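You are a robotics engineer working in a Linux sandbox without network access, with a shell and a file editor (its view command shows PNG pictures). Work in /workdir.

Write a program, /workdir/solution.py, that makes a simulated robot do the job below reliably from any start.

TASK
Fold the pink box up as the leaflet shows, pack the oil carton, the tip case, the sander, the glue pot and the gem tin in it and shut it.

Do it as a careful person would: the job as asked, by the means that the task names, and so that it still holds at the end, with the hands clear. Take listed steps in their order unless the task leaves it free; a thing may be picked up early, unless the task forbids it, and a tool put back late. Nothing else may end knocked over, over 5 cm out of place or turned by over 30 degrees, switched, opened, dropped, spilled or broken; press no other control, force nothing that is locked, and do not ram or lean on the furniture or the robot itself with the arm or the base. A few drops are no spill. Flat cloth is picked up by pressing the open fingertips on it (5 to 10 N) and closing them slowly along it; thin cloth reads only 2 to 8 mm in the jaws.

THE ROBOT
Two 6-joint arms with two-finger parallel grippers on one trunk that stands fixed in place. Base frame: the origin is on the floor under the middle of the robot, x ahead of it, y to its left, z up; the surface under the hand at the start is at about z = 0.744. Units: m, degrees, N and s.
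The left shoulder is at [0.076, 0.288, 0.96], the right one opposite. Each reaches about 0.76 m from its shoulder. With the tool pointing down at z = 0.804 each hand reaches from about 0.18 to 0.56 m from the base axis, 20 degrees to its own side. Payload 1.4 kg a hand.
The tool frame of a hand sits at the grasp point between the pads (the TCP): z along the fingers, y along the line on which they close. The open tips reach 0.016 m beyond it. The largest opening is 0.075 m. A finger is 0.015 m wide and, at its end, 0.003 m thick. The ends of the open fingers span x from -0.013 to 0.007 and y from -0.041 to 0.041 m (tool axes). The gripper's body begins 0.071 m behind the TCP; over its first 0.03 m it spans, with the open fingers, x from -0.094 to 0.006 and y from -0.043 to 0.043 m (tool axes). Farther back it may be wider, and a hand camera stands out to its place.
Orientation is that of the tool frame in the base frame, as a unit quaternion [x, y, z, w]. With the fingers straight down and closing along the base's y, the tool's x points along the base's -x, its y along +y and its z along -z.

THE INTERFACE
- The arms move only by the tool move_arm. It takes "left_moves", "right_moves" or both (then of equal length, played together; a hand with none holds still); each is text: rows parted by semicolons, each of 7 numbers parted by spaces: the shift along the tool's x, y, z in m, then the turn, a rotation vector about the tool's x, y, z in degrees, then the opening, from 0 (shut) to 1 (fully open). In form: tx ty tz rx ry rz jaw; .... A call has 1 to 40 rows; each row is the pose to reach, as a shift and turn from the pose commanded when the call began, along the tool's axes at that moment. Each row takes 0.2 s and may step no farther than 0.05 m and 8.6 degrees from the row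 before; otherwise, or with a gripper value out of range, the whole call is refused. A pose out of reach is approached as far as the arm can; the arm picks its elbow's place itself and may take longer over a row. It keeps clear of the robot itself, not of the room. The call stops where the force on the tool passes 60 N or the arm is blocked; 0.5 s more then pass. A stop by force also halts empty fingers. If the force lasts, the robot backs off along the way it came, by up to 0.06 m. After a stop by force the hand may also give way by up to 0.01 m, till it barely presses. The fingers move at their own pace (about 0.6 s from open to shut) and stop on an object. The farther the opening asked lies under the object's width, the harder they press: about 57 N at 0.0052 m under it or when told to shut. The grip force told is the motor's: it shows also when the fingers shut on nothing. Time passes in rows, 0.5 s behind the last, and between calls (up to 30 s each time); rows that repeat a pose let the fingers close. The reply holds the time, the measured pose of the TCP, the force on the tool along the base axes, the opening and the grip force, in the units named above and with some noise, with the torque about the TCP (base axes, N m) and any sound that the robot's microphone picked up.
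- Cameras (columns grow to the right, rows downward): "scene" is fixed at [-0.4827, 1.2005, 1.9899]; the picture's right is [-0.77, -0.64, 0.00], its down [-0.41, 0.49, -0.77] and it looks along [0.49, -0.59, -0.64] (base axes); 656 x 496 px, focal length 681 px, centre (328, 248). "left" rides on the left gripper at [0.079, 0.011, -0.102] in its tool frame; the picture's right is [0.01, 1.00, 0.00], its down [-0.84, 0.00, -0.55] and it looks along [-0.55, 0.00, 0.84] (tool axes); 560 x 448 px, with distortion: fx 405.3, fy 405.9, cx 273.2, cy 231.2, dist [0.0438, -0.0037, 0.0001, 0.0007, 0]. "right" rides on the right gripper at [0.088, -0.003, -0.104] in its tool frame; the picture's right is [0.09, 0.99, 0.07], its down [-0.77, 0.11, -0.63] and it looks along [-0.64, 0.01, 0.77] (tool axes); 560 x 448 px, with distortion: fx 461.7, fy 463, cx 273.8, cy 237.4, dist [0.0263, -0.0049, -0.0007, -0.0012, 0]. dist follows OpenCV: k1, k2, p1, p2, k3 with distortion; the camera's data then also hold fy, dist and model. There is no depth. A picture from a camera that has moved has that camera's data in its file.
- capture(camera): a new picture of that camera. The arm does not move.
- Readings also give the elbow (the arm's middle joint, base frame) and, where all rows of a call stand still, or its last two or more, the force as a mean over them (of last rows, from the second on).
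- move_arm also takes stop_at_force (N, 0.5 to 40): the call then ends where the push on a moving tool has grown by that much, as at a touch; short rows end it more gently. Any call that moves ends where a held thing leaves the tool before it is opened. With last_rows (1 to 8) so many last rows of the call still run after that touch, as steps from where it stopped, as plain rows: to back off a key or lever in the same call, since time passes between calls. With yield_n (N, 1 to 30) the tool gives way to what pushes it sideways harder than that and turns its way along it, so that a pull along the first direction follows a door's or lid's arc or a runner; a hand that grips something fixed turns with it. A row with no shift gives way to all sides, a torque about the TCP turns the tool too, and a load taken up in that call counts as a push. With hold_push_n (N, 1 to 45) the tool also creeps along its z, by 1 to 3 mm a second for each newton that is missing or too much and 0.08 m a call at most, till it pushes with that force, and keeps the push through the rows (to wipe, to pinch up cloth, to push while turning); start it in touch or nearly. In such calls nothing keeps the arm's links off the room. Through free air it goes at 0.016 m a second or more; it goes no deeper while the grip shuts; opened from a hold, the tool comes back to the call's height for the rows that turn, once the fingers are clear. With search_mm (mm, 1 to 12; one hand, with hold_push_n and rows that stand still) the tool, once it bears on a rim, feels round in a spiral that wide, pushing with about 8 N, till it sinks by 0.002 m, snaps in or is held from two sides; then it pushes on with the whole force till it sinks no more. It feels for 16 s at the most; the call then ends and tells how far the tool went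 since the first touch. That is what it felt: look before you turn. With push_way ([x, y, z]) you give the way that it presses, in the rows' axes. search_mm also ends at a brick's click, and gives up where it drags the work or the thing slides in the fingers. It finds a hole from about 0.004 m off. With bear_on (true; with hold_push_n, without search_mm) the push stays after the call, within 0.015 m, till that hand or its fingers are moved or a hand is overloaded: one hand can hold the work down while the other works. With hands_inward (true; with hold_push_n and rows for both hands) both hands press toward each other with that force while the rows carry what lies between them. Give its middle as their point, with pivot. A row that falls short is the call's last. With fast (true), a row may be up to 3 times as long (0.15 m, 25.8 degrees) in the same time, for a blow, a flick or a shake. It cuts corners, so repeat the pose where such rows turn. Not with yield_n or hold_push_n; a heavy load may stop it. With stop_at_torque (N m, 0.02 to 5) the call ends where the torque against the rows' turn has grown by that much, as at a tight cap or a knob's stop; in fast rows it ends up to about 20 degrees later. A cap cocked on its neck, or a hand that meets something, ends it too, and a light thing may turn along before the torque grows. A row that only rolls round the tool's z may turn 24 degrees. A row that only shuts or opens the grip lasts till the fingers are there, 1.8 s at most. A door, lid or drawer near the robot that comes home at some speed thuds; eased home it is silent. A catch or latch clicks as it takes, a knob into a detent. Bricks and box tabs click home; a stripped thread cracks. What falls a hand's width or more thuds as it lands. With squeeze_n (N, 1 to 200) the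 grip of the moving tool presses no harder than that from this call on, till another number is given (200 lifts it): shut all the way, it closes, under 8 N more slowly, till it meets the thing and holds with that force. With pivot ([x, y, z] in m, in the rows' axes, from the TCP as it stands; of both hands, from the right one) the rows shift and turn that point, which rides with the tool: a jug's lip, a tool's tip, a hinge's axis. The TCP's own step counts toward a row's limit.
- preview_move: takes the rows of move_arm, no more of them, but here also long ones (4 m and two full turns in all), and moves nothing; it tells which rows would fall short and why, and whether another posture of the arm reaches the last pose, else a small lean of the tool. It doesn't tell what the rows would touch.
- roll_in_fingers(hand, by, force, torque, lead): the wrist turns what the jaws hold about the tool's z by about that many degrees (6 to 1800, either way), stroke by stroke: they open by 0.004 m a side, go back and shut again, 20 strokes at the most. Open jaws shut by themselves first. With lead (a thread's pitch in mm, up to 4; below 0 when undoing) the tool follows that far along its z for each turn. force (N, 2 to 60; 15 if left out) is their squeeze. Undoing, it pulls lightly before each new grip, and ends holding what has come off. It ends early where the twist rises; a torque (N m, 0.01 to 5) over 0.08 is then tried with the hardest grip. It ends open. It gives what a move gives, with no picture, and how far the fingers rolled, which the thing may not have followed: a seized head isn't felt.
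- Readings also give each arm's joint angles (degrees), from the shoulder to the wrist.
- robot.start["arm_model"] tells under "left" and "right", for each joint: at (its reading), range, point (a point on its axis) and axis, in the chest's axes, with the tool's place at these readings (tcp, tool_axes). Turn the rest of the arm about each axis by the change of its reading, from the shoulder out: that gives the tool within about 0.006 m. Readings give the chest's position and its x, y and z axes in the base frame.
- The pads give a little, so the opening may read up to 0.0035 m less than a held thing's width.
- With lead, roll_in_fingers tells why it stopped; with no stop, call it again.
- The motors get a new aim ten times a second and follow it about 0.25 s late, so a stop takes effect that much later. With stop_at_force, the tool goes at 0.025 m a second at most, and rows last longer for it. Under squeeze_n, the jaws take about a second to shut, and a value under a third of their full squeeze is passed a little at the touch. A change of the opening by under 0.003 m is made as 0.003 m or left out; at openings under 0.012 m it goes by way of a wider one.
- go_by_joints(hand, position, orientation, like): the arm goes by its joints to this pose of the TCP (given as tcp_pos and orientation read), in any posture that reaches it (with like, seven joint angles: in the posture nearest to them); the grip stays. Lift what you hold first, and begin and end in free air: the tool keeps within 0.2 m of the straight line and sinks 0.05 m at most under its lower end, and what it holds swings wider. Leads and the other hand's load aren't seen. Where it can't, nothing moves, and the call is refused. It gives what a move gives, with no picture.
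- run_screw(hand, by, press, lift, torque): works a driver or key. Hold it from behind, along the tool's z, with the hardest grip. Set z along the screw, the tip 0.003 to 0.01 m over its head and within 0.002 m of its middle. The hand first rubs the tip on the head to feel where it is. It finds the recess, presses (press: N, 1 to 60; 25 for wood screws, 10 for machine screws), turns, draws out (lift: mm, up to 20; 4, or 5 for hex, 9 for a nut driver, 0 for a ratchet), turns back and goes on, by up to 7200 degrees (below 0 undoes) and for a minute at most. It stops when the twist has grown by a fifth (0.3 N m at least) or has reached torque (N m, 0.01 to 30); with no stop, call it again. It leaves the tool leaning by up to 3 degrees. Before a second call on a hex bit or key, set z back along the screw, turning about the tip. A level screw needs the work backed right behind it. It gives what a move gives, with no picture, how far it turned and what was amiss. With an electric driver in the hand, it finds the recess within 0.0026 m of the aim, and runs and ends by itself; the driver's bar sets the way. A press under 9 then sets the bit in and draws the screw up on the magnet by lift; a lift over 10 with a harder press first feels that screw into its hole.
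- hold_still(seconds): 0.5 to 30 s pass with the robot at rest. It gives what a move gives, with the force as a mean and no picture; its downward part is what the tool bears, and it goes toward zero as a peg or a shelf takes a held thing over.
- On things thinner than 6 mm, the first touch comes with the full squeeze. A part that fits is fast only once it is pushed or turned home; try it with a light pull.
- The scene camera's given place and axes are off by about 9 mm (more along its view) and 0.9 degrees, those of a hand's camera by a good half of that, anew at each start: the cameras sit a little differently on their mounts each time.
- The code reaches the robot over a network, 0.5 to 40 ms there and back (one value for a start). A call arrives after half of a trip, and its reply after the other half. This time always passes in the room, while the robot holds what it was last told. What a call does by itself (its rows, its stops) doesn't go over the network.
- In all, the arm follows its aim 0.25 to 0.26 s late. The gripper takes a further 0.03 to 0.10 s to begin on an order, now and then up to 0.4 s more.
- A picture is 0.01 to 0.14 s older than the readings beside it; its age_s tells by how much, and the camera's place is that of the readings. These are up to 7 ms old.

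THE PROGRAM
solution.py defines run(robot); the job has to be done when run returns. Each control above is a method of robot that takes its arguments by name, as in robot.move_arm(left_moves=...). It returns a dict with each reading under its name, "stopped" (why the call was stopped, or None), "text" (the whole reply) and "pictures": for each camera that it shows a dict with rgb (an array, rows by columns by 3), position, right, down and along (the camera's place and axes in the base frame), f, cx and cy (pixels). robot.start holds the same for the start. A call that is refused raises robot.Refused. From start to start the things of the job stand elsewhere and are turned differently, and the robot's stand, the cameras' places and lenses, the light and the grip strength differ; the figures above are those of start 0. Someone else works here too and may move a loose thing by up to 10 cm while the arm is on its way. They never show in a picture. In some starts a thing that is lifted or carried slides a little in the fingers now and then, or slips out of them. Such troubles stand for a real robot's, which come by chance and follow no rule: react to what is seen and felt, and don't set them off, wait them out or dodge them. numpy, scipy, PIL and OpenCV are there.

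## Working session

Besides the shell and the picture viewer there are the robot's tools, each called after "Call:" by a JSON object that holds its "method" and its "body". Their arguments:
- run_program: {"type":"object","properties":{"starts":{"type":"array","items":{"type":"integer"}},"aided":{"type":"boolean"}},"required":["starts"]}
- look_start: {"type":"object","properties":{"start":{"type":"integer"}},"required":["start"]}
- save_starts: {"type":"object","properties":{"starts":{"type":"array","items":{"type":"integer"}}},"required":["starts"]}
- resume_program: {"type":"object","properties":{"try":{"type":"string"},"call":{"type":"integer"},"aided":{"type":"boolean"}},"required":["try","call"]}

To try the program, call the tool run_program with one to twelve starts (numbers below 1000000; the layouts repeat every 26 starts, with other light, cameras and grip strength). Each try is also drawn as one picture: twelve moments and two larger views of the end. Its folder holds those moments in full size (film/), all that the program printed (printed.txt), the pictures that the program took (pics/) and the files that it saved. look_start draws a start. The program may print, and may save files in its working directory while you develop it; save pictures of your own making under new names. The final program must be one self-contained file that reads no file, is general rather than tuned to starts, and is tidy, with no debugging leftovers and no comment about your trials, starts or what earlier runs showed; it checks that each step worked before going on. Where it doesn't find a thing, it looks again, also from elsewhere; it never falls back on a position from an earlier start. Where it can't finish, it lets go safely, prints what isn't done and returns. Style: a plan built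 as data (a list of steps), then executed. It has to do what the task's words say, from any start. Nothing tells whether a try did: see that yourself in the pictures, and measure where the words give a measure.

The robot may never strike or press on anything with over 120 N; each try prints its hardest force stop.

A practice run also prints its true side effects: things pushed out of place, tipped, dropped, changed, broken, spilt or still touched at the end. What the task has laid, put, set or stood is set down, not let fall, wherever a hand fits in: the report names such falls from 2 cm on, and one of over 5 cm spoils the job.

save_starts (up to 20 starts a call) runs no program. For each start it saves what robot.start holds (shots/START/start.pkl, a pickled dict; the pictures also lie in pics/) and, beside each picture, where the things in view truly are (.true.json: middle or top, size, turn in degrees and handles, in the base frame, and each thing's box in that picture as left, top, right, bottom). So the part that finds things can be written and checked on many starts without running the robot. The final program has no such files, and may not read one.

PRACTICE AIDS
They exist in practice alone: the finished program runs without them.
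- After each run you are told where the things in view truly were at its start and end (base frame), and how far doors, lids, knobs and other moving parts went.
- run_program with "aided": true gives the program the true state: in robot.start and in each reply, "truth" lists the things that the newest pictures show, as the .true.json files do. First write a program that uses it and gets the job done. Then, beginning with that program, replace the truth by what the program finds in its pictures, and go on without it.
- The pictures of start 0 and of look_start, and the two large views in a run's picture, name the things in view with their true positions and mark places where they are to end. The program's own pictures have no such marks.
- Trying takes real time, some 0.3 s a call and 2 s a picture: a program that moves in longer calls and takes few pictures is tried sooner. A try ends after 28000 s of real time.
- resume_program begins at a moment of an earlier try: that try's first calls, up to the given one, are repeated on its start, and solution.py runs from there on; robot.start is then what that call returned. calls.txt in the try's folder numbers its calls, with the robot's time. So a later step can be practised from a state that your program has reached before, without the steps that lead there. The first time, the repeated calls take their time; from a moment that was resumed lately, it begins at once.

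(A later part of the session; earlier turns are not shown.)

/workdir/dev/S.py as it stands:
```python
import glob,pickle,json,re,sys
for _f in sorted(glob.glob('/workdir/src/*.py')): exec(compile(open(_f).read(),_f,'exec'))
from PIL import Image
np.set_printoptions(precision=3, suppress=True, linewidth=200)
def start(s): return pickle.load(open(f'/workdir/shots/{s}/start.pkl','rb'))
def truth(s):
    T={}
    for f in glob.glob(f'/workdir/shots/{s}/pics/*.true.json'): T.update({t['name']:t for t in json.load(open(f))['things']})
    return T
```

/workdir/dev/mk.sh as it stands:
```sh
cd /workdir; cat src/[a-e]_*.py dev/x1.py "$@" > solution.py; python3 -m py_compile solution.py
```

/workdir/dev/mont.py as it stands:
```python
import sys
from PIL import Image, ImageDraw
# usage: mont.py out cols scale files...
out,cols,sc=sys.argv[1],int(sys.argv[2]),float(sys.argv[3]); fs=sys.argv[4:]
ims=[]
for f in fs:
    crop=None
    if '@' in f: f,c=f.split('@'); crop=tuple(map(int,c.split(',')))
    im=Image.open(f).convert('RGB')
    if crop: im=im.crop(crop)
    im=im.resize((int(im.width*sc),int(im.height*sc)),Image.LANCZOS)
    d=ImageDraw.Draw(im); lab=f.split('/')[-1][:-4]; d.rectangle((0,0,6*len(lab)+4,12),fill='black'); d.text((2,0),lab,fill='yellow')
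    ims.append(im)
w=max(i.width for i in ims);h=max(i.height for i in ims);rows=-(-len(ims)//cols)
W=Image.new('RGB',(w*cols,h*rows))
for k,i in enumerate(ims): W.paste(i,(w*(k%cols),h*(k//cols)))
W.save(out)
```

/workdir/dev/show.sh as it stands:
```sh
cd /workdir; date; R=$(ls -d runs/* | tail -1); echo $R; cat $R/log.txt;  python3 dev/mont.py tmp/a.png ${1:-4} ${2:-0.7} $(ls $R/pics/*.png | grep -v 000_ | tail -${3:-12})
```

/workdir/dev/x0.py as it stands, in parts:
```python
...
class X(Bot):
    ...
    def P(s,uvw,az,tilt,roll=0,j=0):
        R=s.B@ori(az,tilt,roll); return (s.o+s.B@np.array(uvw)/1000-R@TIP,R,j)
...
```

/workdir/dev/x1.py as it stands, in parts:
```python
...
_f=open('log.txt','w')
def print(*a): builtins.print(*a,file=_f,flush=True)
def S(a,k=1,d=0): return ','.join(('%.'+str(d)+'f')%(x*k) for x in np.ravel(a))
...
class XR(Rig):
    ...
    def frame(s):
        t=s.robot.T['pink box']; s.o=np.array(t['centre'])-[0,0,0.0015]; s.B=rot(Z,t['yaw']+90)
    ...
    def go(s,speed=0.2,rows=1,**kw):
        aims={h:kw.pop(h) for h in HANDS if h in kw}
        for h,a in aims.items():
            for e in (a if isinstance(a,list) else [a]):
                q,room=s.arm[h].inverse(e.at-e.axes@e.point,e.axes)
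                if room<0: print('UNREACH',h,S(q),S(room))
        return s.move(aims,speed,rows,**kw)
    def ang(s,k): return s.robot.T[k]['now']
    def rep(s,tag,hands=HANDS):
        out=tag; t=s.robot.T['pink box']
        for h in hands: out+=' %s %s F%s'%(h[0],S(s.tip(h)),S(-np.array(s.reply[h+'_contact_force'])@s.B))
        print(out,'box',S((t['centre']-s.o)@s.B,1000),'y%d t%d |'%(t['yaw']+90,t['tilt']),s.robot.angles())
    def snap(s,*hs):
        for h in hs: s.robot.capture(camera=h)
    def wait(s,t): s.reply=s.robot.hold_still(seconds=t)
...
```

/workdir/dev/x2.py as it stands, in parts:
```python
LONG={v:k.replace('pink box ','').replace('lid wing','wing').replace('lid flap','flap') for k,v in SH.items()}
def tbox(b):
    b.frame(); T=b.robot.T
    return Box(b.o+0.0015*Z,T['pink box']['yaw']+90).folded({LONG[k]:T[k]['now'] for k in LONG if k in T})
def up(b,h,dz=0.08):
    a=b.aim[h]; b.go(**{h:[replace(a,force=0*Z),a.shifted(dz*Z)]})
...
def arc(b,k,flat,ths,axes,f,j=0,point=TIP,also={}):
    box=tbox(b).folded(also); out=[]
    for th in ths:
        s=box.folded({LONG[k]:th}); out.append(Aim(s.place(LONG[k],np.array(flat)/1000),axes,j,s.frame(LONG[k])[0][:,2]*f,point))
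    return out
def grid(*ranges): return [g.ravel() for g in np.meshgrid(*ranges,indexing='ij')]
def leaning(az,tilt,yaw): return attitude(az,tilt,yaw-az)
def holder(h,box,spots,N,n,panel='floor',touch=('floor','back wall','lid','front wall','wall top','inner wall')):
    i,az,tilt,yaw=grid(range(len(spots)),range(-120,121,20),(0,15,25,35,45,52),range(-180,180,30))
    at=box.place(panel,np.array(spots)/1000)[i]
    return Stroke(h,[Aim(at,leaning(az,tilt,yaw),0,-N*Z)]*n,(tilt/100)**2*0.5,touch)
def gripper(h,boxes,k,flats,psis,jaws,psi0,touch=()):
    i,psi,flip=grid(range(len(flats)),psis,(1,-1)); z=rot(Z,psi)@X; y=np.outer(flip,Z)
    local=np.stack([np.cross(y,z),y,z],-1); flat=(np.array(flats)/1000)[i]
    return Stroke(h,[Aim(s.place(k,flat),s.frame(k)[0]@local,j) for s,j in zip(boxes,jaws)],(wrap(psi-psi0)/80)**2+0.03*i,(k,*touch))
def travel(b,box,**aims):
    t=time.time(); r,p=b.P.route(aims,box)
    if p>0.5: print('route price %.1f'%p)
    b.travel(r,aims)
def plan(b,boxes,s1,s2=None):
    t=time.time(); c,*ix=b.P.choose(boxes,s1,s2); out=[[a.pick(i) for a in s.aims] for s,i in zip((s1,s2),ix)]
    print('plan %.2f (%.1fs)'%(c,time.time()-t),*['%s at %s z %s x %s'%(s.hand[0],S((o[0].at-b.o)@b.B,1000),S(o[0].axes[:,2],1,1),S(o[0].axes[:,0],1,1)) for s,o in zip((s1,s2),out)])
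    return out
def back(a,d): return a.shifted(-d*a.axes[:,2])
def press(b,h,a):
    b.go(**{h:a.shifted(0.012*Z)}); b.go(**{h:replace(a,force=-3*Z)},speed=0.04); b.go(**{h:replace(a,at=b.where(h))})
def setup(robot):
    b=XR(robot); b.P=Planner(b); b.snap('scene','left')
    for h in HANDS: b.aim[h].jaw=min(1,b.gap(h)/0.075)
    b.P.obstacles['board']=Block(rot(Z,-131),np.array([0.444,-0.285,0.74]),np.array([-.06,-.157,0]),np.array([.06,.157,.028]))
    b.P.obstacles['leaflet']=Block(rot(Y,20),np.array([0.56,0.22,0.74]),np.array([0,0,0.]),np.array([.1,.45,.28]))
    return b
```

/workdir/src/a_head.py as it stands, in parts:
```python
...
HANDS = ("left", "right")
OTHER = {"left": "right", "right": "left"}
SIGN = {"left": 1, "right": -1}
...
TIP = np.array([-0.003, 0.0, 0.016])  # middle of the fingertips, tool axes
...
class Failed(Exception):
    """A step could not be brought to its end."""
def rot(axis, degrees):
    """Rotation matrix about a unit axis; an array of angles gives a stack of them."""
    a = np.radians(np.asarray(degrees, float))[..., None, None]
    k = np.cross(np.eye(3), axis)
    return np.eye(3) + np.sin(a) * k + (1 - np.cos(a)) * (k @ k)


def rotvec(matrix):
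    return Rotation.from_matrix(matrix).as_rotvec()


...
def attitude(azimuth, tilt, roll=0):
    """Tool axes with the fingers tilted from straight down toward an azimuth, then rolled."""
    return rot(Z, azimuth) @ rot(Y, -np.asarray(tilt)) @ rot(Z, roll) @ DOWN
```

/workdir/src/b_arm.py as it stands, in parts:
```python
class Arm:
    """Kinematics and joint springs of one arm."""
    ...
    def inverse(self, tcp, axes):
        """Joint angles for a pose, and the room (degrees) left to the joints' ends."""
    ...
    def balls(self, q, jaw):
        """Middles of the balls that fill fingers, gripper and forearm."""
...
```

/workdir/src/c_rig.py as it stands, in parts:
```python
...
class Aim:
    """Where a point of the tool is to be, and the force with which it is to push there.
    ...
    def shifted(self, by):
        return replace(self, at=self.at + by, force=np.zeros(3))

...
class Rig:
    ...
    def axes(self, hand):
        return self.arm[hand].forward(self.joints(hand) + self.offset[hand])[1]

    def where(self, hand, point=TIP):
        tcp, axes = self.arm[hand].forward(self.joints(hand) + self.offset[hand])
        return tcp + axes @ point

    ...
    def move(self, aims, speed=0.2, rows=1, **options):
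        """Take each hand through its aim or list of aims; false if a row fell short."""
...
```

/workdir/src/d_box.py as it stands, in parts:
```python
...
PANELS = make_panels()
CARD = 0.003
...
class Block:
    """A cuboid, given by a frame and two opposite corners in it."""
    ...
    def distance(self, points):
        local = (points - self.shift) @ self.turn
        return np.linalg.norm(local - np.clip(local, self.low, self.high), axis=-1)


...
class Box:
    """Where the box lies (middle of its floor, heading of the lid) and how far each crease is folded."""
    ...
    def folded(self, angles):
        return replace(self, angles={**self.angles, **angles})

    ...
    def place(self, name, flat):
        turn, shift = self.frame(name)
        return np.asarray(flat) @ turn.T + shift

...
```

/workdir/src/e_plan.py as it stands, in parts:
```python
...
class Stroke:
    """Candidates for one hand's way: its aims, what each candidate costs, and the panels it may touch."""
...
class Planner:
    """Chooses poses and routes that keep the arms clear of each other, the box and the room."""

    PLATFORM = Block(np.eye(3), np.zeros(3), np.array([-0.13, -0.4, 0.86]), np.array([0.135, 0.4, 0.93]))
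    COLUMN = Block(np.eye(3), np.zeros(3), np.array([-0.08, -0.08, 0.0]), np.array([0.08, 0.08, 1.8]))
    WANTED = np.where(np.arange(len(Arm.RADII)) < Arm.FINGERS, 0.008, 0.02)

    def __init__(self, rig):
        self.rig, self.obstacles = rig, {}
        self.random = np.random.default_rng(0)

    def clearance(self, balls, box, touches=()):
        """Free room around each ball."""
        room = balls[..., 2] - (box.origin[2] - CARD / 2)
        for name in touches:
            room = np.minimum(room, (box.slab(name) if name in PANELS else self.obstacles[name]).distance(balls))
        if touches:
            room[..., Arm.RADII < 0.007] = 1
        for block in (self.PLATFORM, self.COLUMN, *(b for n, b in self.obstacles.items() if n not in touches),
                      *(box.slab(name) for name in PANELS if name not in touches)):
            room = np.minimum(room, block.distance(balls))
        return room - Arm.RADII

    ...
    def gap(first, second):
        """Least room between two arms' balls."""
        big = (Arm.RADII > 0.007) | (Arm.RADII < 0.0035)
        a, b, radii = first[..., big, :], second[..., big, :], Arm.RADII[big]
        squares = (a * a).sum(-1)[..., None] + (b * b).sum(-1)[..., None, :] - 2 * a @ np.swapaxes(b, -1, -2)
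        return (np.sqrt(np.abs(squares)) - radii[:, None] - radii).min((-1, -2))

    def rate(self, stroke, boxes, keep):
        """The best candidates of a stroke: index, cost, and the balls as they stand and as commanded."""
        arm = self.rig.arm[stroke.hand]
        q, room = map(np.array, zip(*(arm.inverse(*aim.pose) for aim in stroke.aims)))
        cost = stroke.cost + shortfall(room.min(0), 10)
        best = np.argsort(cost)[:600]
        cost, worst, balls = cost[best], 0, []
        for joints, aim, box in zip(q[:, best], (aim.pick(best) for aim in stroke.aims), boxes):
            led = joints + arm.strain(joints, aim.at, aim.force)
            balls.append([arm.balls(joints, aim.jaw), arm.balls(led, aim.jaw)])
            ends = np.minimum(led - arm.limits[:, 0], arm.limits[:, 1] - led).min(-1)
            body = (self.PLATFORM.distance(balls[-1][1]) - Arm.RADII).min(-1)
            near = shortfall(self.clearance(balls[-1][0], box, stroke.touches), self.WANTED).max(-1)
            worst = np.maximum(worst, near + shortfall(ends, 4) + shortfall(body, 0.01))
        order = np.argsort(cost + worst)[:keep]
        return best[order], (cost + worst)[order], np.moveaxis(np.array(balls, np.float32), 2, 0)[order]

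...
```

View /workdir/tmp/a.png

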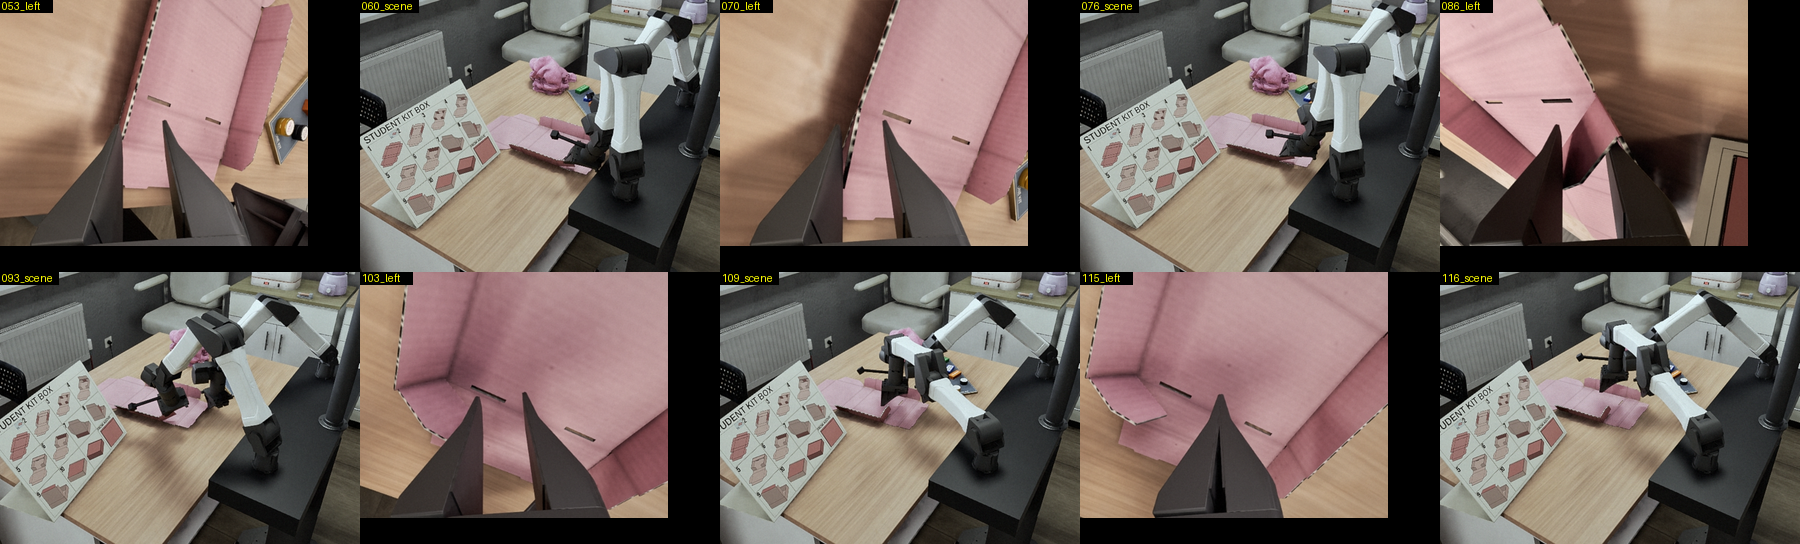

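```bash
cd /workdir && python3 - <<'EOF'
s=open('dev/x2.py').read()
a=s.index('def holder('); b=s.index('def gripper(')
s=s[:a]+'''LEANS=np.array([(az,t) for t in (0,10,20,30,38,45,52,58) for az in np.linspace(-180,180,min(1+t//2,18),endpoint=False)])
def holder(h,box,spots,N,n,panel='floor',touch=('floor','back wall','lid','front wall','wall top','inner wall')):
    i,l,yaw=grid(range(len(spots)),range(len(LEANS)),range(-180,180,30)); az,tilt=LEANS[l].T
    at=box.place(panel,np.array(spots)/1000)[i]
    return Stroke(h,[Aim(at,leaning(az,tilt,yaw),0,-N*Z)]*n,(tilt/100)**2*0.3,touch)
def sweeper(h,boxes,k,flats,forces,extra,turns=(0,),touch=()):
    i,l,yaw,turn=grid(range(len(flats)),range(len(LEANS)),range(-180,180,20),turns); az,tilt=LEANS[l].T
    flat=(np.array(flats)/1000)[i]; x,z,r=Arm.FINGER.T; pts=np.vstack([np.c_[x,s*(r-0.001),z] for s in (1,-1)])-TIP; r=np.r_[r,r]
    ol=PANELS[k].outline; aims=[]; worst=0
    for n,(s,f,e) in enumerate(zip(boxes,forces,extra)):
        T=s.frame(k)[0]; ax=leaning(az,tilt,yaw+turn*n/(len(boxes)-1)); loc=pts@np.swapaxes(ax,1,2)@T+flat[:,None]
        ins=((loc>ol.min(0)-0.002)&(loc<ol.max(0)+0.002))[...,:2].all(-1); off=np.where(ins,loc[...,2]+r,0).max(1)+CARD/2
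        aims.append(Aim(s.place(k,flat-np.outer(off+e,Z)),ax,0,T[:,2]*f)); worst=np.maximum(worst,off)
    return Stroke(h,aims,(worst/0.04)**2+abs(turn)/600+0.03*i,(k,*touch))
'''+s[b:]
s=s.replace("    return out\ndef back","    if c>3: raise Failed('no plan')\n    return out\ndef back").replace("    b.travel(r,aims)","    if not b.travel(r,aims): raise Failed('travel')")
open('dev/x2.py','w').write(s)
s=open('dev/x1.py').read()
s=s.replace("        return s.move(aims,speed,rows,**kw)","        if not s.move(aims,speed,rows,**kw): raise Failed('move')")
open('dev/x1.py','w').write(s)
s=open('src/e_plan.py').read()
s=s.replace("best = np.argsort(cost)[:600]","best = np.argsort(cost + 0.3 * self.random.random(len(cost)))[:1200]")
open('src/e_plan.py','w').write(s)
EOF
cat > dev/O.py <<'EOF'
import sys,os; sys.path.insert(0,'/workdir/dev')
exec(open('/workdir/dev/S.py').read()); os.chdir('/workdir/tmp')
exec(open('/workdir/dev/x1.py').read().replace("file=_f,","")); exec(open('/workdir/dev/x2.py').read())
class Fake: start=start(15); Refused=Exception
def fake(x,y,t,**ang):
    b=XR(Fake); b.P=Planner(b); b.o=np.array([x,y,0.74]); b.B=rot(Z,t)
    return b,Box(b.o+0.0015*Z,t).folded({LONG[k]:v for k,v in ang.items()})
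def tryplan(tag,*a):
    builtins.print(tag,end=' ')
    try: return plan(*a)
    except Failed: pass
EOF
cat > tmp/o1.py <<'EOF'
exec(open('/workdir/dev/O.py').read())
for pose in ((0.407,0.054,0),(0.37,0.18,0),(0.42,0.26,0)):
    b,box=fake(*pose,LS=73,RS=73)
    for k in ('RFE','RBE','LFE','LBE'):
        sg=1 if k[0]=='L' else -1; e=1 if k[1]=='B' else -1; n=LONG[k]
        boxes=[box.folded({n:t}) for t in (0,30,60,90,120,150)]
        spots=[(u,v,1.5) for u in (-160,-100,-50,0,50,100,160,220) for v in (-60,0,60)]
        for h in HANDS[:1+(sg<0)]: tryplan(k,b,boxes,sweeper(h,boxes,n,[(e*113,sg*126,0)],[0]+[1.5]*5,[0.012]+[0]*5,(0,)),holder(OTHER[h],box,spots,8,6))
        box=box.folded({n:85})
EOF
python3 tmp/o1.py
```

```text
Traceback (most recent call last):
  File "/workdir/tmp/o1.py", line 3, in <module>
    b,box=fake(*pose,LS=73,RS=73)
          ~~~~^^^^^^^^^^^^^^^^^^^
  File "<string>", line 6, in fake
  File "<string>", line 28, in __init__
  File "<string>", line 30, in frame
KeyError: 'pink box'
```

```bash
cd /workdir && sed -i "s/class Fake: start=start(15);/class Fake: start={**start(15),'truth':list(truth(15).values())};/" dev/O.py && python3 tmp/o1.py
```

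```text
RFE plan 3.91 (0.9s) l at -113,-124,24 z 0.5,0.4,-0.8 x -0.8,-0.2,-0.6 r at 50,-60,3 z 0.0,0.3,-0.9 x 0.0,-0.9,-0.3
RFE plan 0.03 (0.9s) r at -113,-124,24 z 0.5,0.4,-0.8 x -0.8,-0.2,-0.6 l at 100,60,3 z 0.0,0.0,-1.0 x -1.0,0.0,0.0
RBE plan 0.23 (0.9s) l at 113,-135,21 z 0.2,-0.3,-0.9 x 0.5,0.9,-0.1 r at -160,-60,3 z 0.0,0.3,-0.9 x 0.0,-0.9,-0.3
RBE plan 0.09 (0.9s) r at 113,-125,24 z 0.0,0.3,-0.9 x -0.9,0.3,0.1 l at -160,-60,3 z 0.0,0.0,-1.0 x 0.9,0.5,0.0
LFE plan 0.03 (0.9s) l at -113,124,24 z 0.5,-0.4,-0.8 x -0.8,0.2,-0.6 r at 0,-60,3 z 0.0,0.0,-1.0 x -0.0,-1.0,0.0
LBE plan 0.09 (0.9s) l at 113,125,24 z 0.0,-0.3,-0.9 x -0.9,-0.3,0.1 r at -160,-60,3 z 0.0,0.0,-1.0 x 0.5,-0.9,0.0
RFE plan 0.23 (0.9s) l at -113,-130,22 z 0.3,0.1,-0.9 x 0.1,1.0,0.2 r at 220,-60,3 z 0.4,0.6,-0.7 x 0.1,-0.8,-0.6
RFE plan 0.07 (0.9s) r at -113,-124,24 z 0.3,0.5,-0.8 x -0.7,-0.5,-0.6 l at 100,60,3 z 0.0,0.0,-1.0 x -0.9,0.5,0.0
RBE plan 0.18 (0.9s) l at 113,-127,23 z 0.2,0.3,-0.9 x -0.8,0.6,-0.0 r at -100,-60,3 z 0.1,0.6,-0.8 x 0.9,-0.4,-0.2
RBE plan 0.09 (0.9s) r at 113,-126,23 z 0.0,0.3,-0.9 x -0.8,0.6,0.2 l at 100,60,3 z 0.0,0.0,-1.0 x -0.9,-0.5,0.0
LFE plan 0.08 (0.9s) l at -113,124,24 z 0.3,-0.5,-0.8 x -0.7,0.5,-0.6 r at 0,-60,3 z 0.2,0.0,-1.0 x -1.0,0.0,-0.2
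LBE plan 0.06 (0.9s) l at 113,124,24 z -0.1,-0.3,-0.9 x -1.0,0.0,0.1 r at 50,-60,3 z 0.2,0.0,-1.0 x 0.9,-0.5,0.2
RFE plan 0.64 (0.8s) l at -113,-123,24 z 0.3,0.5,-0.8 x -0.9,-0.2,-0.5 r at -160,60,3 z 0.3,0.5,-0.8 x -0.8,-0.3,-0.5
RFE plan 0.04 (0.9s) r at -113,-123,24 z 0.5,0.4,-0.8 x -0.9,0.1,-0.5 l at 100,60,3 z 0.0,0.0,-1.0 x -0.9,0.5,0.0
RBE plan 0.19 (0.9s) l at 113,-130,22 z 0.2,0.3,-0.9 x -0.9,-0.3,-0.3 r at -160,-60,3 z 0.1,0.6,-0.8 x -0.5,-0.7,-0.6
RBE plan 0.19 (0.9s) r at 113,-123,24 z 0.1,0.7,-0.7 x 0.5,-0.6,-0.5 l at 100,60,3 z 0.0,0.0,-1.0 x -0.9,-0.5,0.0
LFE plan 0.05 (0.9s) l at -113,124,24 z 0.5,-0.4,-0.8 x -0.8,0.2,-0.6 r at -160,-60,3 z 0.0,0.3,-0.9 x -0.5,-0.8,-0.3
LBE plan 0.13 (0.9s) l at 113,130,22 z 0.1,-0.2,-1.0 x -0.5,-0.9,0.1 r at -160,-60,3 z 0.0,0.3,-0.9 x -0.5,-0.8,-0.3
```

```bash
cd /workdir && cat > dev/e9.py <<'EOF'
def ear(b,k,peak=150):
    sg=1 if k[0]=='L' else -1; e=1 if k[1]=='B' else -1; h=HANDS[sg<0]; o=OTHER[h]; box=tbox(b); n=LONG[k]
    boxes=[box.folded({n:t}) for t in (0,0,30,60,90,120,peak)]
    spots=[(u,v,1.5) for u in (-50,0,50) for v in (-60,0,60)]
    A,H=plan(b,boxes,sweeper(h,boxes,n,[(e*113,sg*126,0)],[0]+[1.5]*6,[0.012]+[0]*6),holder(o,box,spots,12,7))
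    travel(b,box,**{h:back(A[0],0.05),o:H[0].shifted(0.06*Z)}); press(b,o,H[0]); b.rep('held',[o]); b.snap(h)
    b.go(**{h:A[0]},speed=0.08)
    for a in A[2:]: b.go(**{h:a},speed=0.06); b.rep('  cmd '+S((a.at-b.o)@b.B,1000),[h])
    b.wait(4); b.snap(o)
    b.go(**{h:[a.shifted(0*Z) for a in A[5:2:-1]]+[back(A[3],0.05)]},speed=0.08); up(b,o,0.06); b.rep('rest',[])
def run(robot):
    b=setup(robot)
    for k in ('LFE','LBE','RFE','RBE'): ear(b,k)
    travel(b,tbox(b),left=b.A([0,50,150],0,0),right=b.A([0,-250,120],0,0)); b.snap('left','scene'); b.rep('end')
EOF
bash dev/mk.sh dev/x2.py dev/e9.py
```

```text
(no output)
```

Call:
{"method": "resume_program", "body": {"try": "021_start15", "call": 35, "aided": true}}

```text
start 15: the program crashed; ended at 68 s after 3 calls; force stops 0; side effects: none; picture: runs/023_start15/film.png
truly, at the start (base frame, m): pink box middle [0.407, 0.054, 0.741], turned -92.0 degrees; oil carton middle [0.534, -0.373, 0.757], turned 80.0 degrees; pink box inside top [0.409, 0.054, 0.742], turned -92.0 degrees; tip case middle [0.472, -0.321, 0.756], turned 96.0 degrees; sander middle [0.426, -0.288, 0.757], turned 80.0 degrees; glue pot middle [0.368, -0.253, 0.757], turned 171.0 degrees; gem tin middle [0.367, -0.18, 0.758], turned -13.0 degrees; pink box wall top middle [0.279, 0.059, 0.741], turned to -0.0 degrees (shut 90.0, open 0.0); pink box inner wall middle [0.252, 0.06, 0.741], turned to 0.0 degrees (shut 90.0, open 0.0); pink box front wall middle [0.307, 0.058, 0.741], turned to -0.0 degrees (shut 90.0, open 0.0); pink box right front ear middle [0.301, -0.063, 0.741], turned to -0.0 degrees (shut 90.0, open 0.0); kit goods board middle [0.444, -0.285, 0.744], turned -131.0 degrees; pink box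 right side middle [0.403, -0.066, 0.741], turned to 0.0 degrees (shut 90.0, open 0.0); pink box left front ear middle [0.309, 0.178, 0.741], turned to -0.0 degrees (shut 90.0, open 0.0); pink box left side middle [0.412, 0.175, 0.741], turned to 0.0 degrees (shut 90.0, open 0.0); pink box back wall middle [0.508, 0.051, 0.741], turned to -0.0 degrees (shut 90.0, open 0.0)
truly, at the end (base frame, m): pink box middle [0.412, 0.06, 0.741], turned -92.0 degrees; oil carton middle [0.534, -0.373, 0.757], turned 80.0 degrees; pink box inside top [0.414, 0.06, 0.742], turned -92.0 degrees; sander middle [0.426, -0.288, 0.757], turned 80.0 degrees; glue pot middle [0.368, -0.253, 0.757], turned 171.0 degrees; gem tin middle [0.367, -0.18, 0.758], turned -13.0 degrees; pink box left front ear middle [0.313, 0.168, 0.763], turned to 0.0 degrees (shut 90.0, open 0.0); pink box right back ear middle [0.509, -0.046, 0.764], turned to 0.0 degrees (shut 90.0, open 0.0); pink box right side middle [0.409, -0.042, 0.764], turned to 75.2 degrees (shut 90.0, open 0.0); pink box back wall middle [0.513, 0.057, 0.741], turned to 0.0 degrees (shut 90.0, open 0.0); pink box left side middle [0.416, 0.165, 0.764], turned to 71.1 degrees (shut 90.0, open 0.0); pink box wall top middle [0.284, 0.065, 0.741], turned to -0.0 degrees (shut 90.0, open 0.0); pink box inner wall middle [0.257, 0.066, 0.741], turned to -0.0 degrees (shut 90.0, open 0.0); pink box front wall middle [0.311, 0.064, 0.741], turned to 0.0 degrees (shut 90.0, open 0.0); pink box right lid wing middle [0.607, -0.057, 0.741], turned to 0.0 degrees (shut 90.0, open 0.0); pink box right front ear middle [0.306, -0.039, 0.764], turned to 0.0 degrees (shut 90.0, open 0.0)
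truly, parts that move: pink box wall top turns from 90 (shut) to 0 (open) degrees: -0 at the start, -0 to -0 on the way, -0 at the end; pink box inner wall turns from 90 (shut) to 0 (open) degrees: 0 at the start, 0 to 0 on the way, -0 at the end; pink box front wall turns from 90 (shut) to 0 (open) degrees: -0 at the start, -0 to -0 on the way, 0 at the end; pink box right front ear turns from 90 (shut) to 0 (open) degrees: -0 at the start, -0 to -0 on the way, 0 at the end; pink box right side turns from 90 (shut) to 0 (open) degrees: 0 at the start, 0 to 75.2 on the way, 75.2 at the end; pink box left front ear turns from 90 (shut) to 0 (open) degrees: -0 at the start, -0 to -0 on the way, 0 at the end; pink box left side turns from 90 (shut) to 0 (open) degrees: 0 at the start, 0 to 71.1 on the way, 71.1 at the end; pink box back wall turns from 90 (shut) to 0 (open) degrees: -0 at the start, -0 to -0 on the way, 0 at the end
Traceback (most recent call last):
  File "solution.py", line 602, in run
    for k in ('LFE','LBE','RFE','RBE'): ear(b,k)
                                        ~~~^^^^^
  File "solution.py", line 595, in ear
    travel(b,box,**{h:back(A[0],0.05),o:H[0].shifted(0.06*Z)}); press(b,o,H[0]); b.rep('held',[o]); b.snap(h)
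    ~~~~~~^^^^^^^^^^^^^^^^^^^^^^^^^^^^^^^^^^^^^^^^^^^^^^^^^^^^
  File "solution.py", line 575, in travel
    if not b.travel(r,aims): raise Failed('travel')
                             ^^^^^^^^^^^^^^^^^^^^^^
<run_path>.Failed: travel
```

```bash
cd /workdir && bash dev/show.sh 5 0.55 10
```

```text
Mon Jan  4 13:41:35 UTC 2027
runs/023_start15
plan 0.04 (1.2s) l at -113,125,23 z 0.5,-0.4,-0.8 x -0.8,0.2,-0.6 r at 50,-60,3 z 0.0,0.0,-1.0 x 0.5,-0.9,0.0
  !! left hand out of reach, approached as far as the arm can: row 25 (row 25: the arm would meet the robot's body; short by 0.007 m and 1.0 degrees)
```

View /workdir/tmp/a.png

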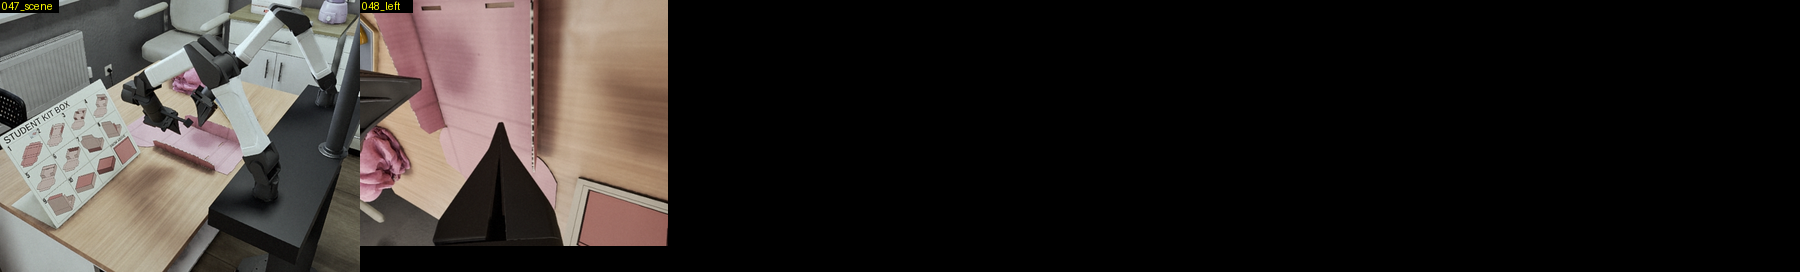

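```bash
cd /workdir && cat >> dev/x2.py <<'EOF'
def back(a,d): return a.shifted(-d*a.axes[...,2])
def fold(b,k,h,ths,flats,f,spots,N,backs,wait=4,verbose=False,touch=(),hold_panel='floor',turns=(0,)):
    o=OTHER[h]; box=tbox(b); n=LONG[k]; m=len(ths)
    st=[t if isinstance(t,dict) else {k:t} for t in ths]; st=[st[0]]+st+[st[i] for i in backs]
    boxes=[box.folded({LONG[a]:v for a,v in t.items()}) for t in st]
    s=sweeper(h,boxes,n,flats,[0]+[f]*m+[0]*len(backs),[0.012]+[0]*(m+len(backs)),turns,touch); s.aims=[back(s.aims[0],0.05),*s.aims,back(s.aims[-1],0.05)]; boxes=[boxes[0],*boxes,boxes[-1]]
    g=holder(o,box,spots,N,len(boxes),hold_panel); g.aims[0]=g.aims[0].shifted(0.06*Z)
    A,H=plan(b,boxes,s,g)
    travel(b,box,**{h:A[0],o:H[0]}); press(b,o,H[1]); b.rep('held',[o]); b.snap(h)
    b.go(**{h:A[1]},speed=0.08)
    for a in A[3:m+2]:
        b.go(**{h:a},speed=0.06)
        if verbose or a is A[m+1]: b.rep('  cmd '+S((a.at-b.o)@b.B,1000),[h])
    b.wait(wait); b.snap('scene')
    b.go(**{h:A[m+2:]},speed=0.08); up(b,o,0.06); b.rep('rest',[])
EOF
cat > dev/e9.py <<'EOF'
import re
def probe(b):
    rng=np.random.default_rng(1); h='left'; arm=b.arm[h]; D=[]
    for k in range(80):
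        while 1:
            ax=attitude(rng.uniform(-90,40),rng.uniform(0,50),rng.uniform(-110,110)); P=np.array([0,rng.uniform(0.05,0.4),rng.uniform(0.76,0.92)])+np.linspace(0.4,0.4-39*0.007,40)[:,None]*X
            Q,room=arm.inverse(P,np.broadcast_to(ax,(40,3,3))); n=np.argmax(np.r_[room,-1]<1)
            if n>15: break
        o,a=b.sent[h]; t=b.robot.preview_move(left_moves='; '.join(' '.join('%.5f'%v for v in (*(p-o)@a,*np.degrees(rotvec(a.T@ax)),0)) for p in P[:n]))['text']; D.append((Q[:n],t))
    pickle.dump(D,open('body.pkl','wb'))
def run(robot):
    b=setup(robot); spots=[(u,v,1.5) for u in (-50,0,50) for v in (-60,0,60)]
    for k in ('LFE','LBE','RFE','RBE'):
        sg=1 if k[0]=='L' else -1; e=1 if k[1]=='B' else -1
        fold(b,k,HANDS[sg<0],(0,30,60,90,120,150),[(e*113,sg*126,0)],1.5,spots,12,(4,3,2),verbose=sg>0)
    travel(b,tbox(b),left=b.A([0,50,150],0,0),right=b.A([0,-350,120],0,0)); b.snap('left','scene'); b.rep('end'); probe(b)
EOF
bash dev/mk.sh dev/x2.py dev/e9.py
```

```text
(no output)
```

Call:
{"method": "resume_program", "body": {"try": "021_start15", "call": 35, "aided": true}}

```text
start 15: the program ran to its end; ended at 164 s after 145 calls; force stops 0; side effects: none; picture: runs/024_start15/film.png
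truly, at the start (base frame, m): pink box middle [0.407, 0.054, 0.741], turned -92.0 degrees; oil carton middle [0.534, -0.373, 0.757], turned 80.0 degrees; pink box inside top [0.409, 0.054, 0.742], turned -92.0 degrees; tip case middle [0.472, -0.321, 0.756], turned 96.0 degrees; sander middle [0.426, -0.288, 0.757], turned 80.0 degrees; glue pot middle [0.368, -0.253, 0.757], turned 171.0 degrees; gem tin middle [0.367, -0.18, 0.758], turned -13.0 degrees; pink box wall top middle [0.279, 0.059, 0.741], turned to -0.0 degrees (shut 90.0, open 0.0); pink box inner wall middle [0.252, 0.06, 0.741], turned to 0.0 degrees (shut 90.0, open 0.0); pink box front wall middle [0.307, 0.058, 0.741], turned to -0.0 degrees (shut 90.0, open 0.0); pink box right front ear middle [0.301, -0.063, 0.741], turned to -0.0 degrees (shut 90.0, open 0.0); kit goods board middle [0.444, -0.285, 0.744], turned -131.0 degrees; pink box right side middle [0.403, -0.066, 0.741], turned to 0.0 degrees (shut 90.0, open 0.0); pink box left front ear middle [0.309, 0.178, 0.741], turned to -0.0 degrees (shut 90.0, open 0.0); pink box left side middle [0.412, 0.175, 0.741], turned to 0.0 degrees (shut 90.0, open 0.0); pink box back wall middle [0.508, 0.051, 0.741], turned to -0.0 degrees (shut 90.0, open 0.0)
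truly, at the end (base frame, m): pink box middle [0.405, 0.069, 0.741], turned -85.0 degrees; oil carton middle [0.534, -0.373, 0.757], turned 80.0 degrees; pink box inside top [0.406, 0.069, 0.742], turned -85.0 degrees; tip case middle [0.472, -0.321, 0.756], turned 96.0 degrees; sander middle [0.426, -0.288, 0.757], turned 80.0 degrees; glue pot middle [0.368, -0.253, 0.757], turned 171.0 degrees; gem tin middle [0.367, -0.18, 0.758], turned -13.0 degrees; kit goods board middle [0.444, -0.285, 0.744], turned -131.0 degrees; pink box left side middle [0.395, 0.173, 0.764], turned to 71.4 degrees (shut 90.0, open 0.0); pink box left front ear middle [0.321, 0.138, 0.773], turned to 82.4 degrees (shut 90.0, open 0.0); pink box left back ear middle [0.484, 0.158, 0.771], turned to 59.3 degrees (shut 90.0, open 0.0); pink box front wall middle [0.304, 0.06, 0.741], turned to 0.0 degrees (shut 90.0, open 0.0); pink box back wall middle [0.505, 0.078, 0.741], turned to 0.0 degrees (shut 90.0, open 0.0); pink box right back ear middle [0.486, -0.003, 0.772], turned to 87.1 degrees (shut 90.0, open 0.0); pink box right side middle [0.414, -0.035, 0.764], turned to 71.2 degrees (shut 90.0, open 0.0); pink box wall top middle [0.277, 0.057, 0.741], turned to 0.1 degrees (shut 90.0, open 0.0)
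truly, parts that move: pink box wall top turns from 90 (shut) to 0 (open) degrees: -0 at the start, -0 to 0.1 on the way, 0.1 at the end; pink box inner wall turns from 90 (shut) to 0 (open) degrees: 0 at the start, 0 to 0 on the way, 0 at the end; pink box front wall turns from 90 (shut) to 0 (open) degrees: -0 at the start, -0 to -0 on the way, 0 at the end; pink box right front ear turns from 90 (shut) to 0 (open) degrees: -0 at the start, -0 to 36.6 on the way, 18.6 at the end; pink box right side turns from 90 (shut) to 0 (open) degrees: 0 at the start, 0 to 93.3 on the way, 71.2 at the end; pink box left front ear turns from 90 (shut) to 0 (open) degrees: -0 at the start, -0 to 144 on the way, 82.4 at the end; pink box left side turns from 90 (shut) to 0 (open) degrees: 0 at the start, 0 to 85.1 on the way, 71.4 at the end; pink box back wall turns from 90 (shut) to 0 (open) degrees: -0 at the start, -0 to -0 on the way, 0 at the end
```

```bash
cd /workdir && bash dev/show.sh 5 0.55 10
```

```text
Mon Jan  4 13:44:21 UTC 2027
runs/024_start15
plan 0.06 (2.0s) l at -129,151,62 z 0.3,-0.5,-0.8 x -0.7,0.5,-0.6 r at 0,-60,63 z 0.0,0.0,-1.0 x -0.9,-0.5,0.0
held r -1,-61,3 F-8,-8,-10 box 0,0,1 y-2 t0 | LS=71 RS=75
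  cmd -111,93,34 l -106,92,40 F7,-1,-2 box 0,0,1 y-2 t0 | LS=81 RS=75 LFE=23
  cmd -99,77,39 l -96,75,43 F3,-2,-0 box 0,0,1 y-2 t0 | LS=82 RS=75 LFE=53
  cmd -81,68,42 l -79,69,44 F4,-1,-2 box 0,0,1 y-2 t0 | LS=82 RS=75 LFE=88
  cmd -60,70,42 l -58,73,43 F4,-0,-2 box 0,0,1 y-2 t0 | LS=83 RS=75 LFE=128
  cmd -44,79,39 l -50,80,39 F4,-0,-2 box 0,0,1 y-2 t0 | LS=72 RS=75 LFE=144
rest box 0,0,1 y-2 t0 | LS=69 RS=75 LFE=82
plan 0.16 (1.8s) l at 107,161,59 z 0.1,-0.6,-0.8 x -0.1,0.8,-0.6 r at -50,-60,63 z 0.1,0.2,-1.0 x 0.0,-1.0,-0.2
held r -55,-63,3 F-4,-5,-8 box 0,0,1 y-2 t0 | LS=69 RS=75 LFE=82
  cmd 115,100,32 l 110,96,33 F4,-1,0 box 0,0,1 y-2 t0 | LS=80 RS=75 LBE=12
  cmd 104,80,39 l 102,80,40 F-2,-0,-0 box 0,0,1 y-2 t0 | LS=84 RS=75 LBE=38
  cmd 85,70,43 l 84,73,44 F-12,-2,3 box -1,1,1 y-1 t0 | LS=82 RS=75 LBE=74
  cmd 66,68,44 l 71,76,45 F-13,0,3 box -6,5,1 y2 t0 | LS=85 RS=75 LBE=86
  cmd 47,76,41 l 58,82,46 F-7,1,-0 box -10,7,1 y4 t0 | LS=84 RS=75 LBE=105
rest box -10,7,1 y4 t0 | LS=72 RS=75 LFE=82 LBE=59
plan 0.07 (1.8s) r at -124,-146,68 z 0.2,0.5,-0.9 x -0.7,-0.5,-0.4 l at 0,60,63 z 0.0,0.0,-1.0 x -0.9,0.5,0.0
held l -4,59,2 F-6,4,-10 box 0,0,1 y4 t0 | LS=72 RS=75 LFE=82 LBE=59
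  cmd -44,-76,37 r -94,-85,38 F11,3,-9 box 3,2,1 y5 t0 | LS=71 RS=93 LFE=82 RFE=36 LBE=59
rest box 3,2,1 y5 t0 | LS=71 RS=75 LFE=82 RFE=19 LBE=59
plan 0.13 (1.7s) r at 111,-153,67 z 0.0,0.5,-0.9 x -0.5,-0.8,-0.4 l at -50,-0,63 z 0.0,0.0,-1.0 x 0.9,0.5,0.0
held l -58,1,5 F-4,2,-12 box 0,0,1 y5 t0 | LS=71 RS=75 LFE=82 RFE=19
  cmd 46,-73,38 r 51,-78,40 F5,4,-2 box 0,0,1 y5 t0 | LS=71 RS=72 LFE=82 RFE=19 LBE=59 RBE=151
rest box 0,0,1 y5 t0 | LS=71 RS=71 LFE=82 RFE=19 RBE=87
end l -1,49,151 F1,-1,1 r 1,-348,125 F-2,-1,-0 box 0,0,1 y5 t0 | LS=71 RS=71 LFE=82 RFE=19 LBE=59 RBE=87
```

View /workdir/tmp/a.png

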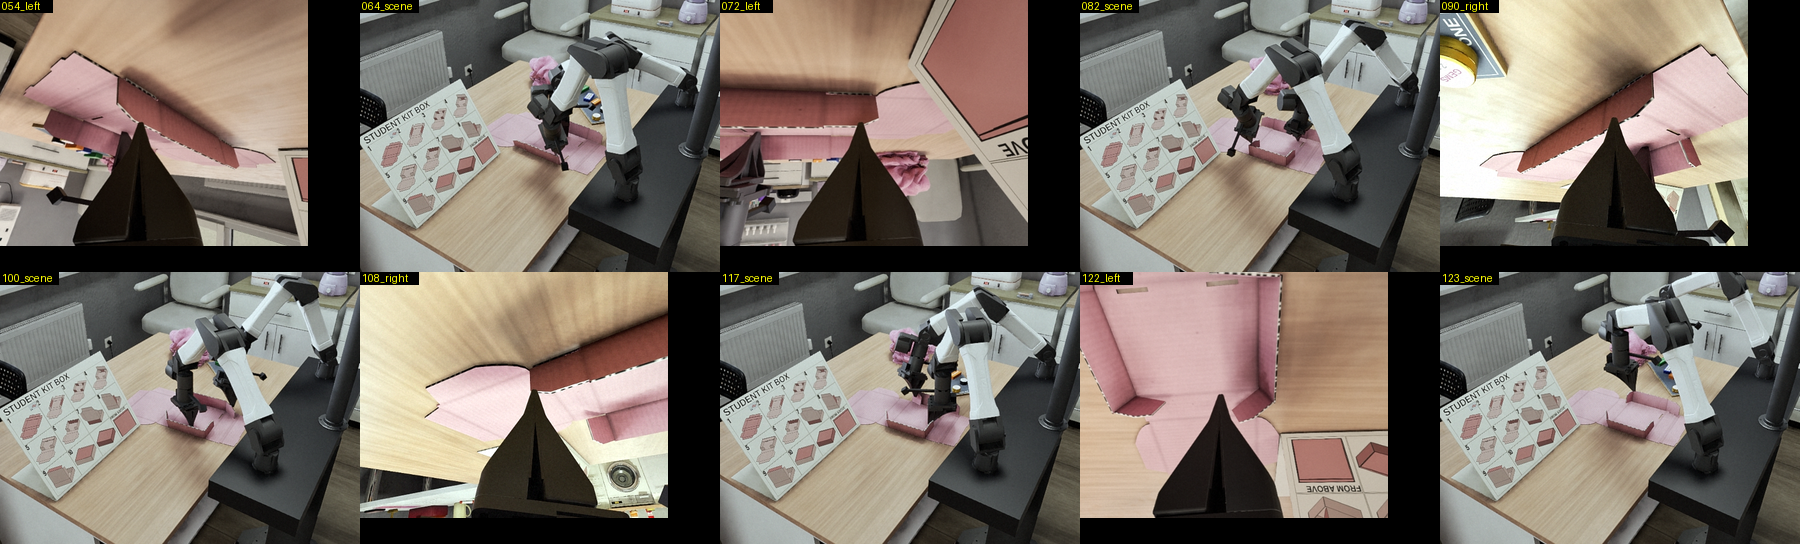

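```bash
cd /workdir
cat > tmp/o2.py <<'EOF'
exec(open('/workdir/dev/O.py').read())
b,_=fake(0,0,0); arm=b.arm['left']
for Q,t in pickle.load(open('../runs/024_start15/body.pkl','rb')):
    m=re.search(r"\(row (\d+): the arm would meet the robot",t); k=int(m[1])-1 if m else -1
    B=arm.balls(Q[k],0); d=Planner.PLATFORM.distance(B)-Arm.RADII; i=d.argmin()
    if m or d[i]<0: builtins.print('HIT' if m else 'free',i,'%d'%(d[i]*1000),S(B[i],1000),end=' | ')
EOF
python3 tmp/o2.py; grep -v preview runs/024_start15/calls.txt | tail -3
```

```text
HIT 37 -22 104,364,877 | HIT 37 -22 117,199,904 | free 4 -6 123,398,928 | free 4 -6 124,109,929 | HIT 37 10 132,319,962 | HIT 37 -22 106,157,880 | free 37 -22 -14,126,920 | free 9 -11 109,120,929 | HIT 37 5 66,428,907 | HIT 26 29 173,273,960 | HIT 17 -3 137,329,928 | HIT 37 3 81,216,955 | free 9 -8 130,372,933 | free 9 -6 133,135,935 | HIT 37 -22 84,87,901 | free 9 -11 130,195,920 | HIT 27 -4 142,288,941 | HIT 30 -8 128,259,939 | HIT 30 -13 140,231,916 | free 37 -22 114,139,877 | HIT 30 -10 143,90,877 | HIT 27 28 181,365,930 | HIT 33 2 160,325,952 | HIT 28 -18 135,120,899 | HIT 37 5 162,143,881 | HIT 37 0 157,341,864 | free 6 -8 126,137,924 | HIT 37 12 169,348,858 | free 4 -6 120,127,930 | HIT 37 -22 83,121,905 | HIT 36 4 130,413,915 | HIT 37 21 157,437,852 | HIT 37 35 176,328,820 | HIT 37 -22 105,165,874 | HIT 27 5 141,293,953 | free 37 -22 123,379,867 | HIT 26 -18 134,273,917 | HIT 37 7 165,152,894 | HIT 37 -22 99,331,895 | HIT 30 -18 125,89,892 | free 37 -22 45,172,925 | HIT 37 -22 132,292,928 | HIT 40 41 198,210,981 | HIT 37 -22 106,271,871 | HIT 33 17 161,306,971 | HIT 37 -22 105,318,888 | HIT 37 -22 76,186,886 | HIT 37 43 186,-24,818 | HIT 37 -18 105,1,934 | HIT 37 -22 66,165,887 | HIT 26 -17 135,303,929 | HIT 32 -26 139,151,929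 | free 9 -11 117,140,926 | HIT 40 27 165,250,991 | HIT 37 21 176,239,847 | HIT 6 5 147,336,937 | HIT 37 8 103,230,961 | HIT 32 -24 122,168,936 | HIT 27 8 140,314,956 | HIT 37 21 175,404,844 | HIT 37 5 162,158,856 | HIT 26 -3 149,389,878 | HIT 37 18 166,263,833 | HIT 37 -22 115,286,900 | free 37 -1 156,-25,874 | HIT 37 54 163,432,797 | HIT 37 -22 111,329,882 | HIT 37 -22 121,312,877 | HIT 26 -18 128,329,926 | HIT 33 -19 147,70,929 | free 37 -17 64,211,934 | HIT 37 4 161,275,902 | HIT 37 -22 115,17,889 | HIT 35 10 153,398,901 | HIT 37 -22 127,216,915 | 98 163.4 s move_arm
99 163.4 s capture
100 163.4 s capture
```

```bash
cd /workdir && python3 - <<'EOF'
s=open('src/e_plan.py').read()
a=s.index("    PLATFORM ="); b=s.index("    WANTED")
s=s[:a]+'''    BODY = [Block(np.eye(3), np.zeros(3), np.array(low), np.array(high)) for low, high in (
        ((-0.13, -0.4, 0.86), (0.14, 0.4, 0.93)), ((-0.08, -0.08, 0), (0.08, 0.08, 1.8)),
        ((0, 0.25, 0.92), (0.17, 0.35, 1.05)), ((0, -0.35, 0.92), (0.17, -0.25, 1.05)))]
'''+s[b:]
s=s.replace("(self.PLATFORM, self.COLUMN, *(b","(*self.BODY, *(b")
s=s.replace("body = (self.PLATFORM.distance(balls[-1][1]) - Arm.RADII).min(-1)","body = np.min([block.distance(balls[-1][1]) - Arm.RADII for block in self.BODY], (0, 2))")
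open('src/e_plan.py','w').write(s)
s=open('dev/x2.py').read()
a=s.index("    for a in A[3:m+2]:"); b=s.index("    b.wait(wait)")
s=s[:a]+"    follow(b,h,A[3:m+2],f,verbose)\n"+s[b:]
s+='''def follow(b,h,A,f0,verbose=False):
    f=f0
    for a in A:
        n=a.force/np.linalg.norm(a.force)
        for t in range(3):
            b.go(**{h:replace(a,force=n*f)},speed=0.07); lag=(a.at-b.where(h,a.point))@n
            if verbose or (a is A[-1] and t==0): b.rep('  cmd %s f%.1f'%(S((a.at-b.o)@b.B,1000),f),[h])
            f=np.clip(f+lag*200,0,f0*2+1)
            if lag<0.005: break
'''
open('dev/x2.py','w').write(s)
EOF
cat > dev/e10.py <<'EOF'
def pitch(b,h,degs):
    box=tbox(b); n=h+' side'; sg=SIGN[h]
    for d in degs:
        box=tbox(b); e=np.sign(d)
        s=gripper(h,[box]*2,n,[(0,sg*112,0)],-90*sg+np.arange(-40,41,10),[0.4,0],-90*sg,(h+' front ear',h+' back ear')); g=s.aims[1]; c=box.place('floor',[e*0.077,0,0])
        def T(t): R=rot(b.B[:,1],t); return Aim(c+(g.at-c)@R.T,R@g.axes,0,-2*Z)
        s.aims=[back(s.aims[0],0.05),*s.aims,T(d/2),T(d)]
        s.touches=tuple(PANELS)
        A,=plan(b,[box]*5,s); travel(b,box,**{h:A[0]}); b.go(**{h:A[1]},speed=0.08); b.go(**{h:A[2]},rows=5); b.rep('grip %.4f'%b.gap(h),[h])
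        for a in A[3:]: b.go(**{h:a},speed=0.05); b.rep('pitch',[h])
        b.wait(3); b.snap('scene',OTHER[h]); b.go(**{h:[A[3],A[2]]},speed=0.05); b.go(**{h:A[1]},rows=3); b.go(**{h:A[0]}); b.rep('rest',[])
def run(robot):
    b=setup(robot); spots=[(u,v,1.5) for u in (-50,0,50) for v in (-60,0,60)]
    travel(b,tbox(b),left=b.A([-130,30,190],0,0)); b.snap('left')
    for k in ('RFE','LBE'):
        sg=1 if k[0]=='L' else -1; e=1 if k[1]=='B' else -1; S_=k[0]+'S'
        fold(b,k,HANDS[sg<0],[{k:b.ang(k)}]+[{k:t,S_:82 if t<130 else 78} for t in range(30,151,20) if t>b.ang(k)+10],[(e*116,sg*126,0)],2,spots,15,(-2,-3,-4),verbose=True)
    travel(b,tbox(b),right=b.A([0,-250,120],70,20))
    pitch(b,'left',(45,-45))
    travel(b,tbox(b),left=b.A([-130,30,190],0,0)); b.snap('left','scene'); b.rep('end')
EOF
bash dev/mk.sh dev/x2.py dev/e10.py
```

```text
(no output)
```

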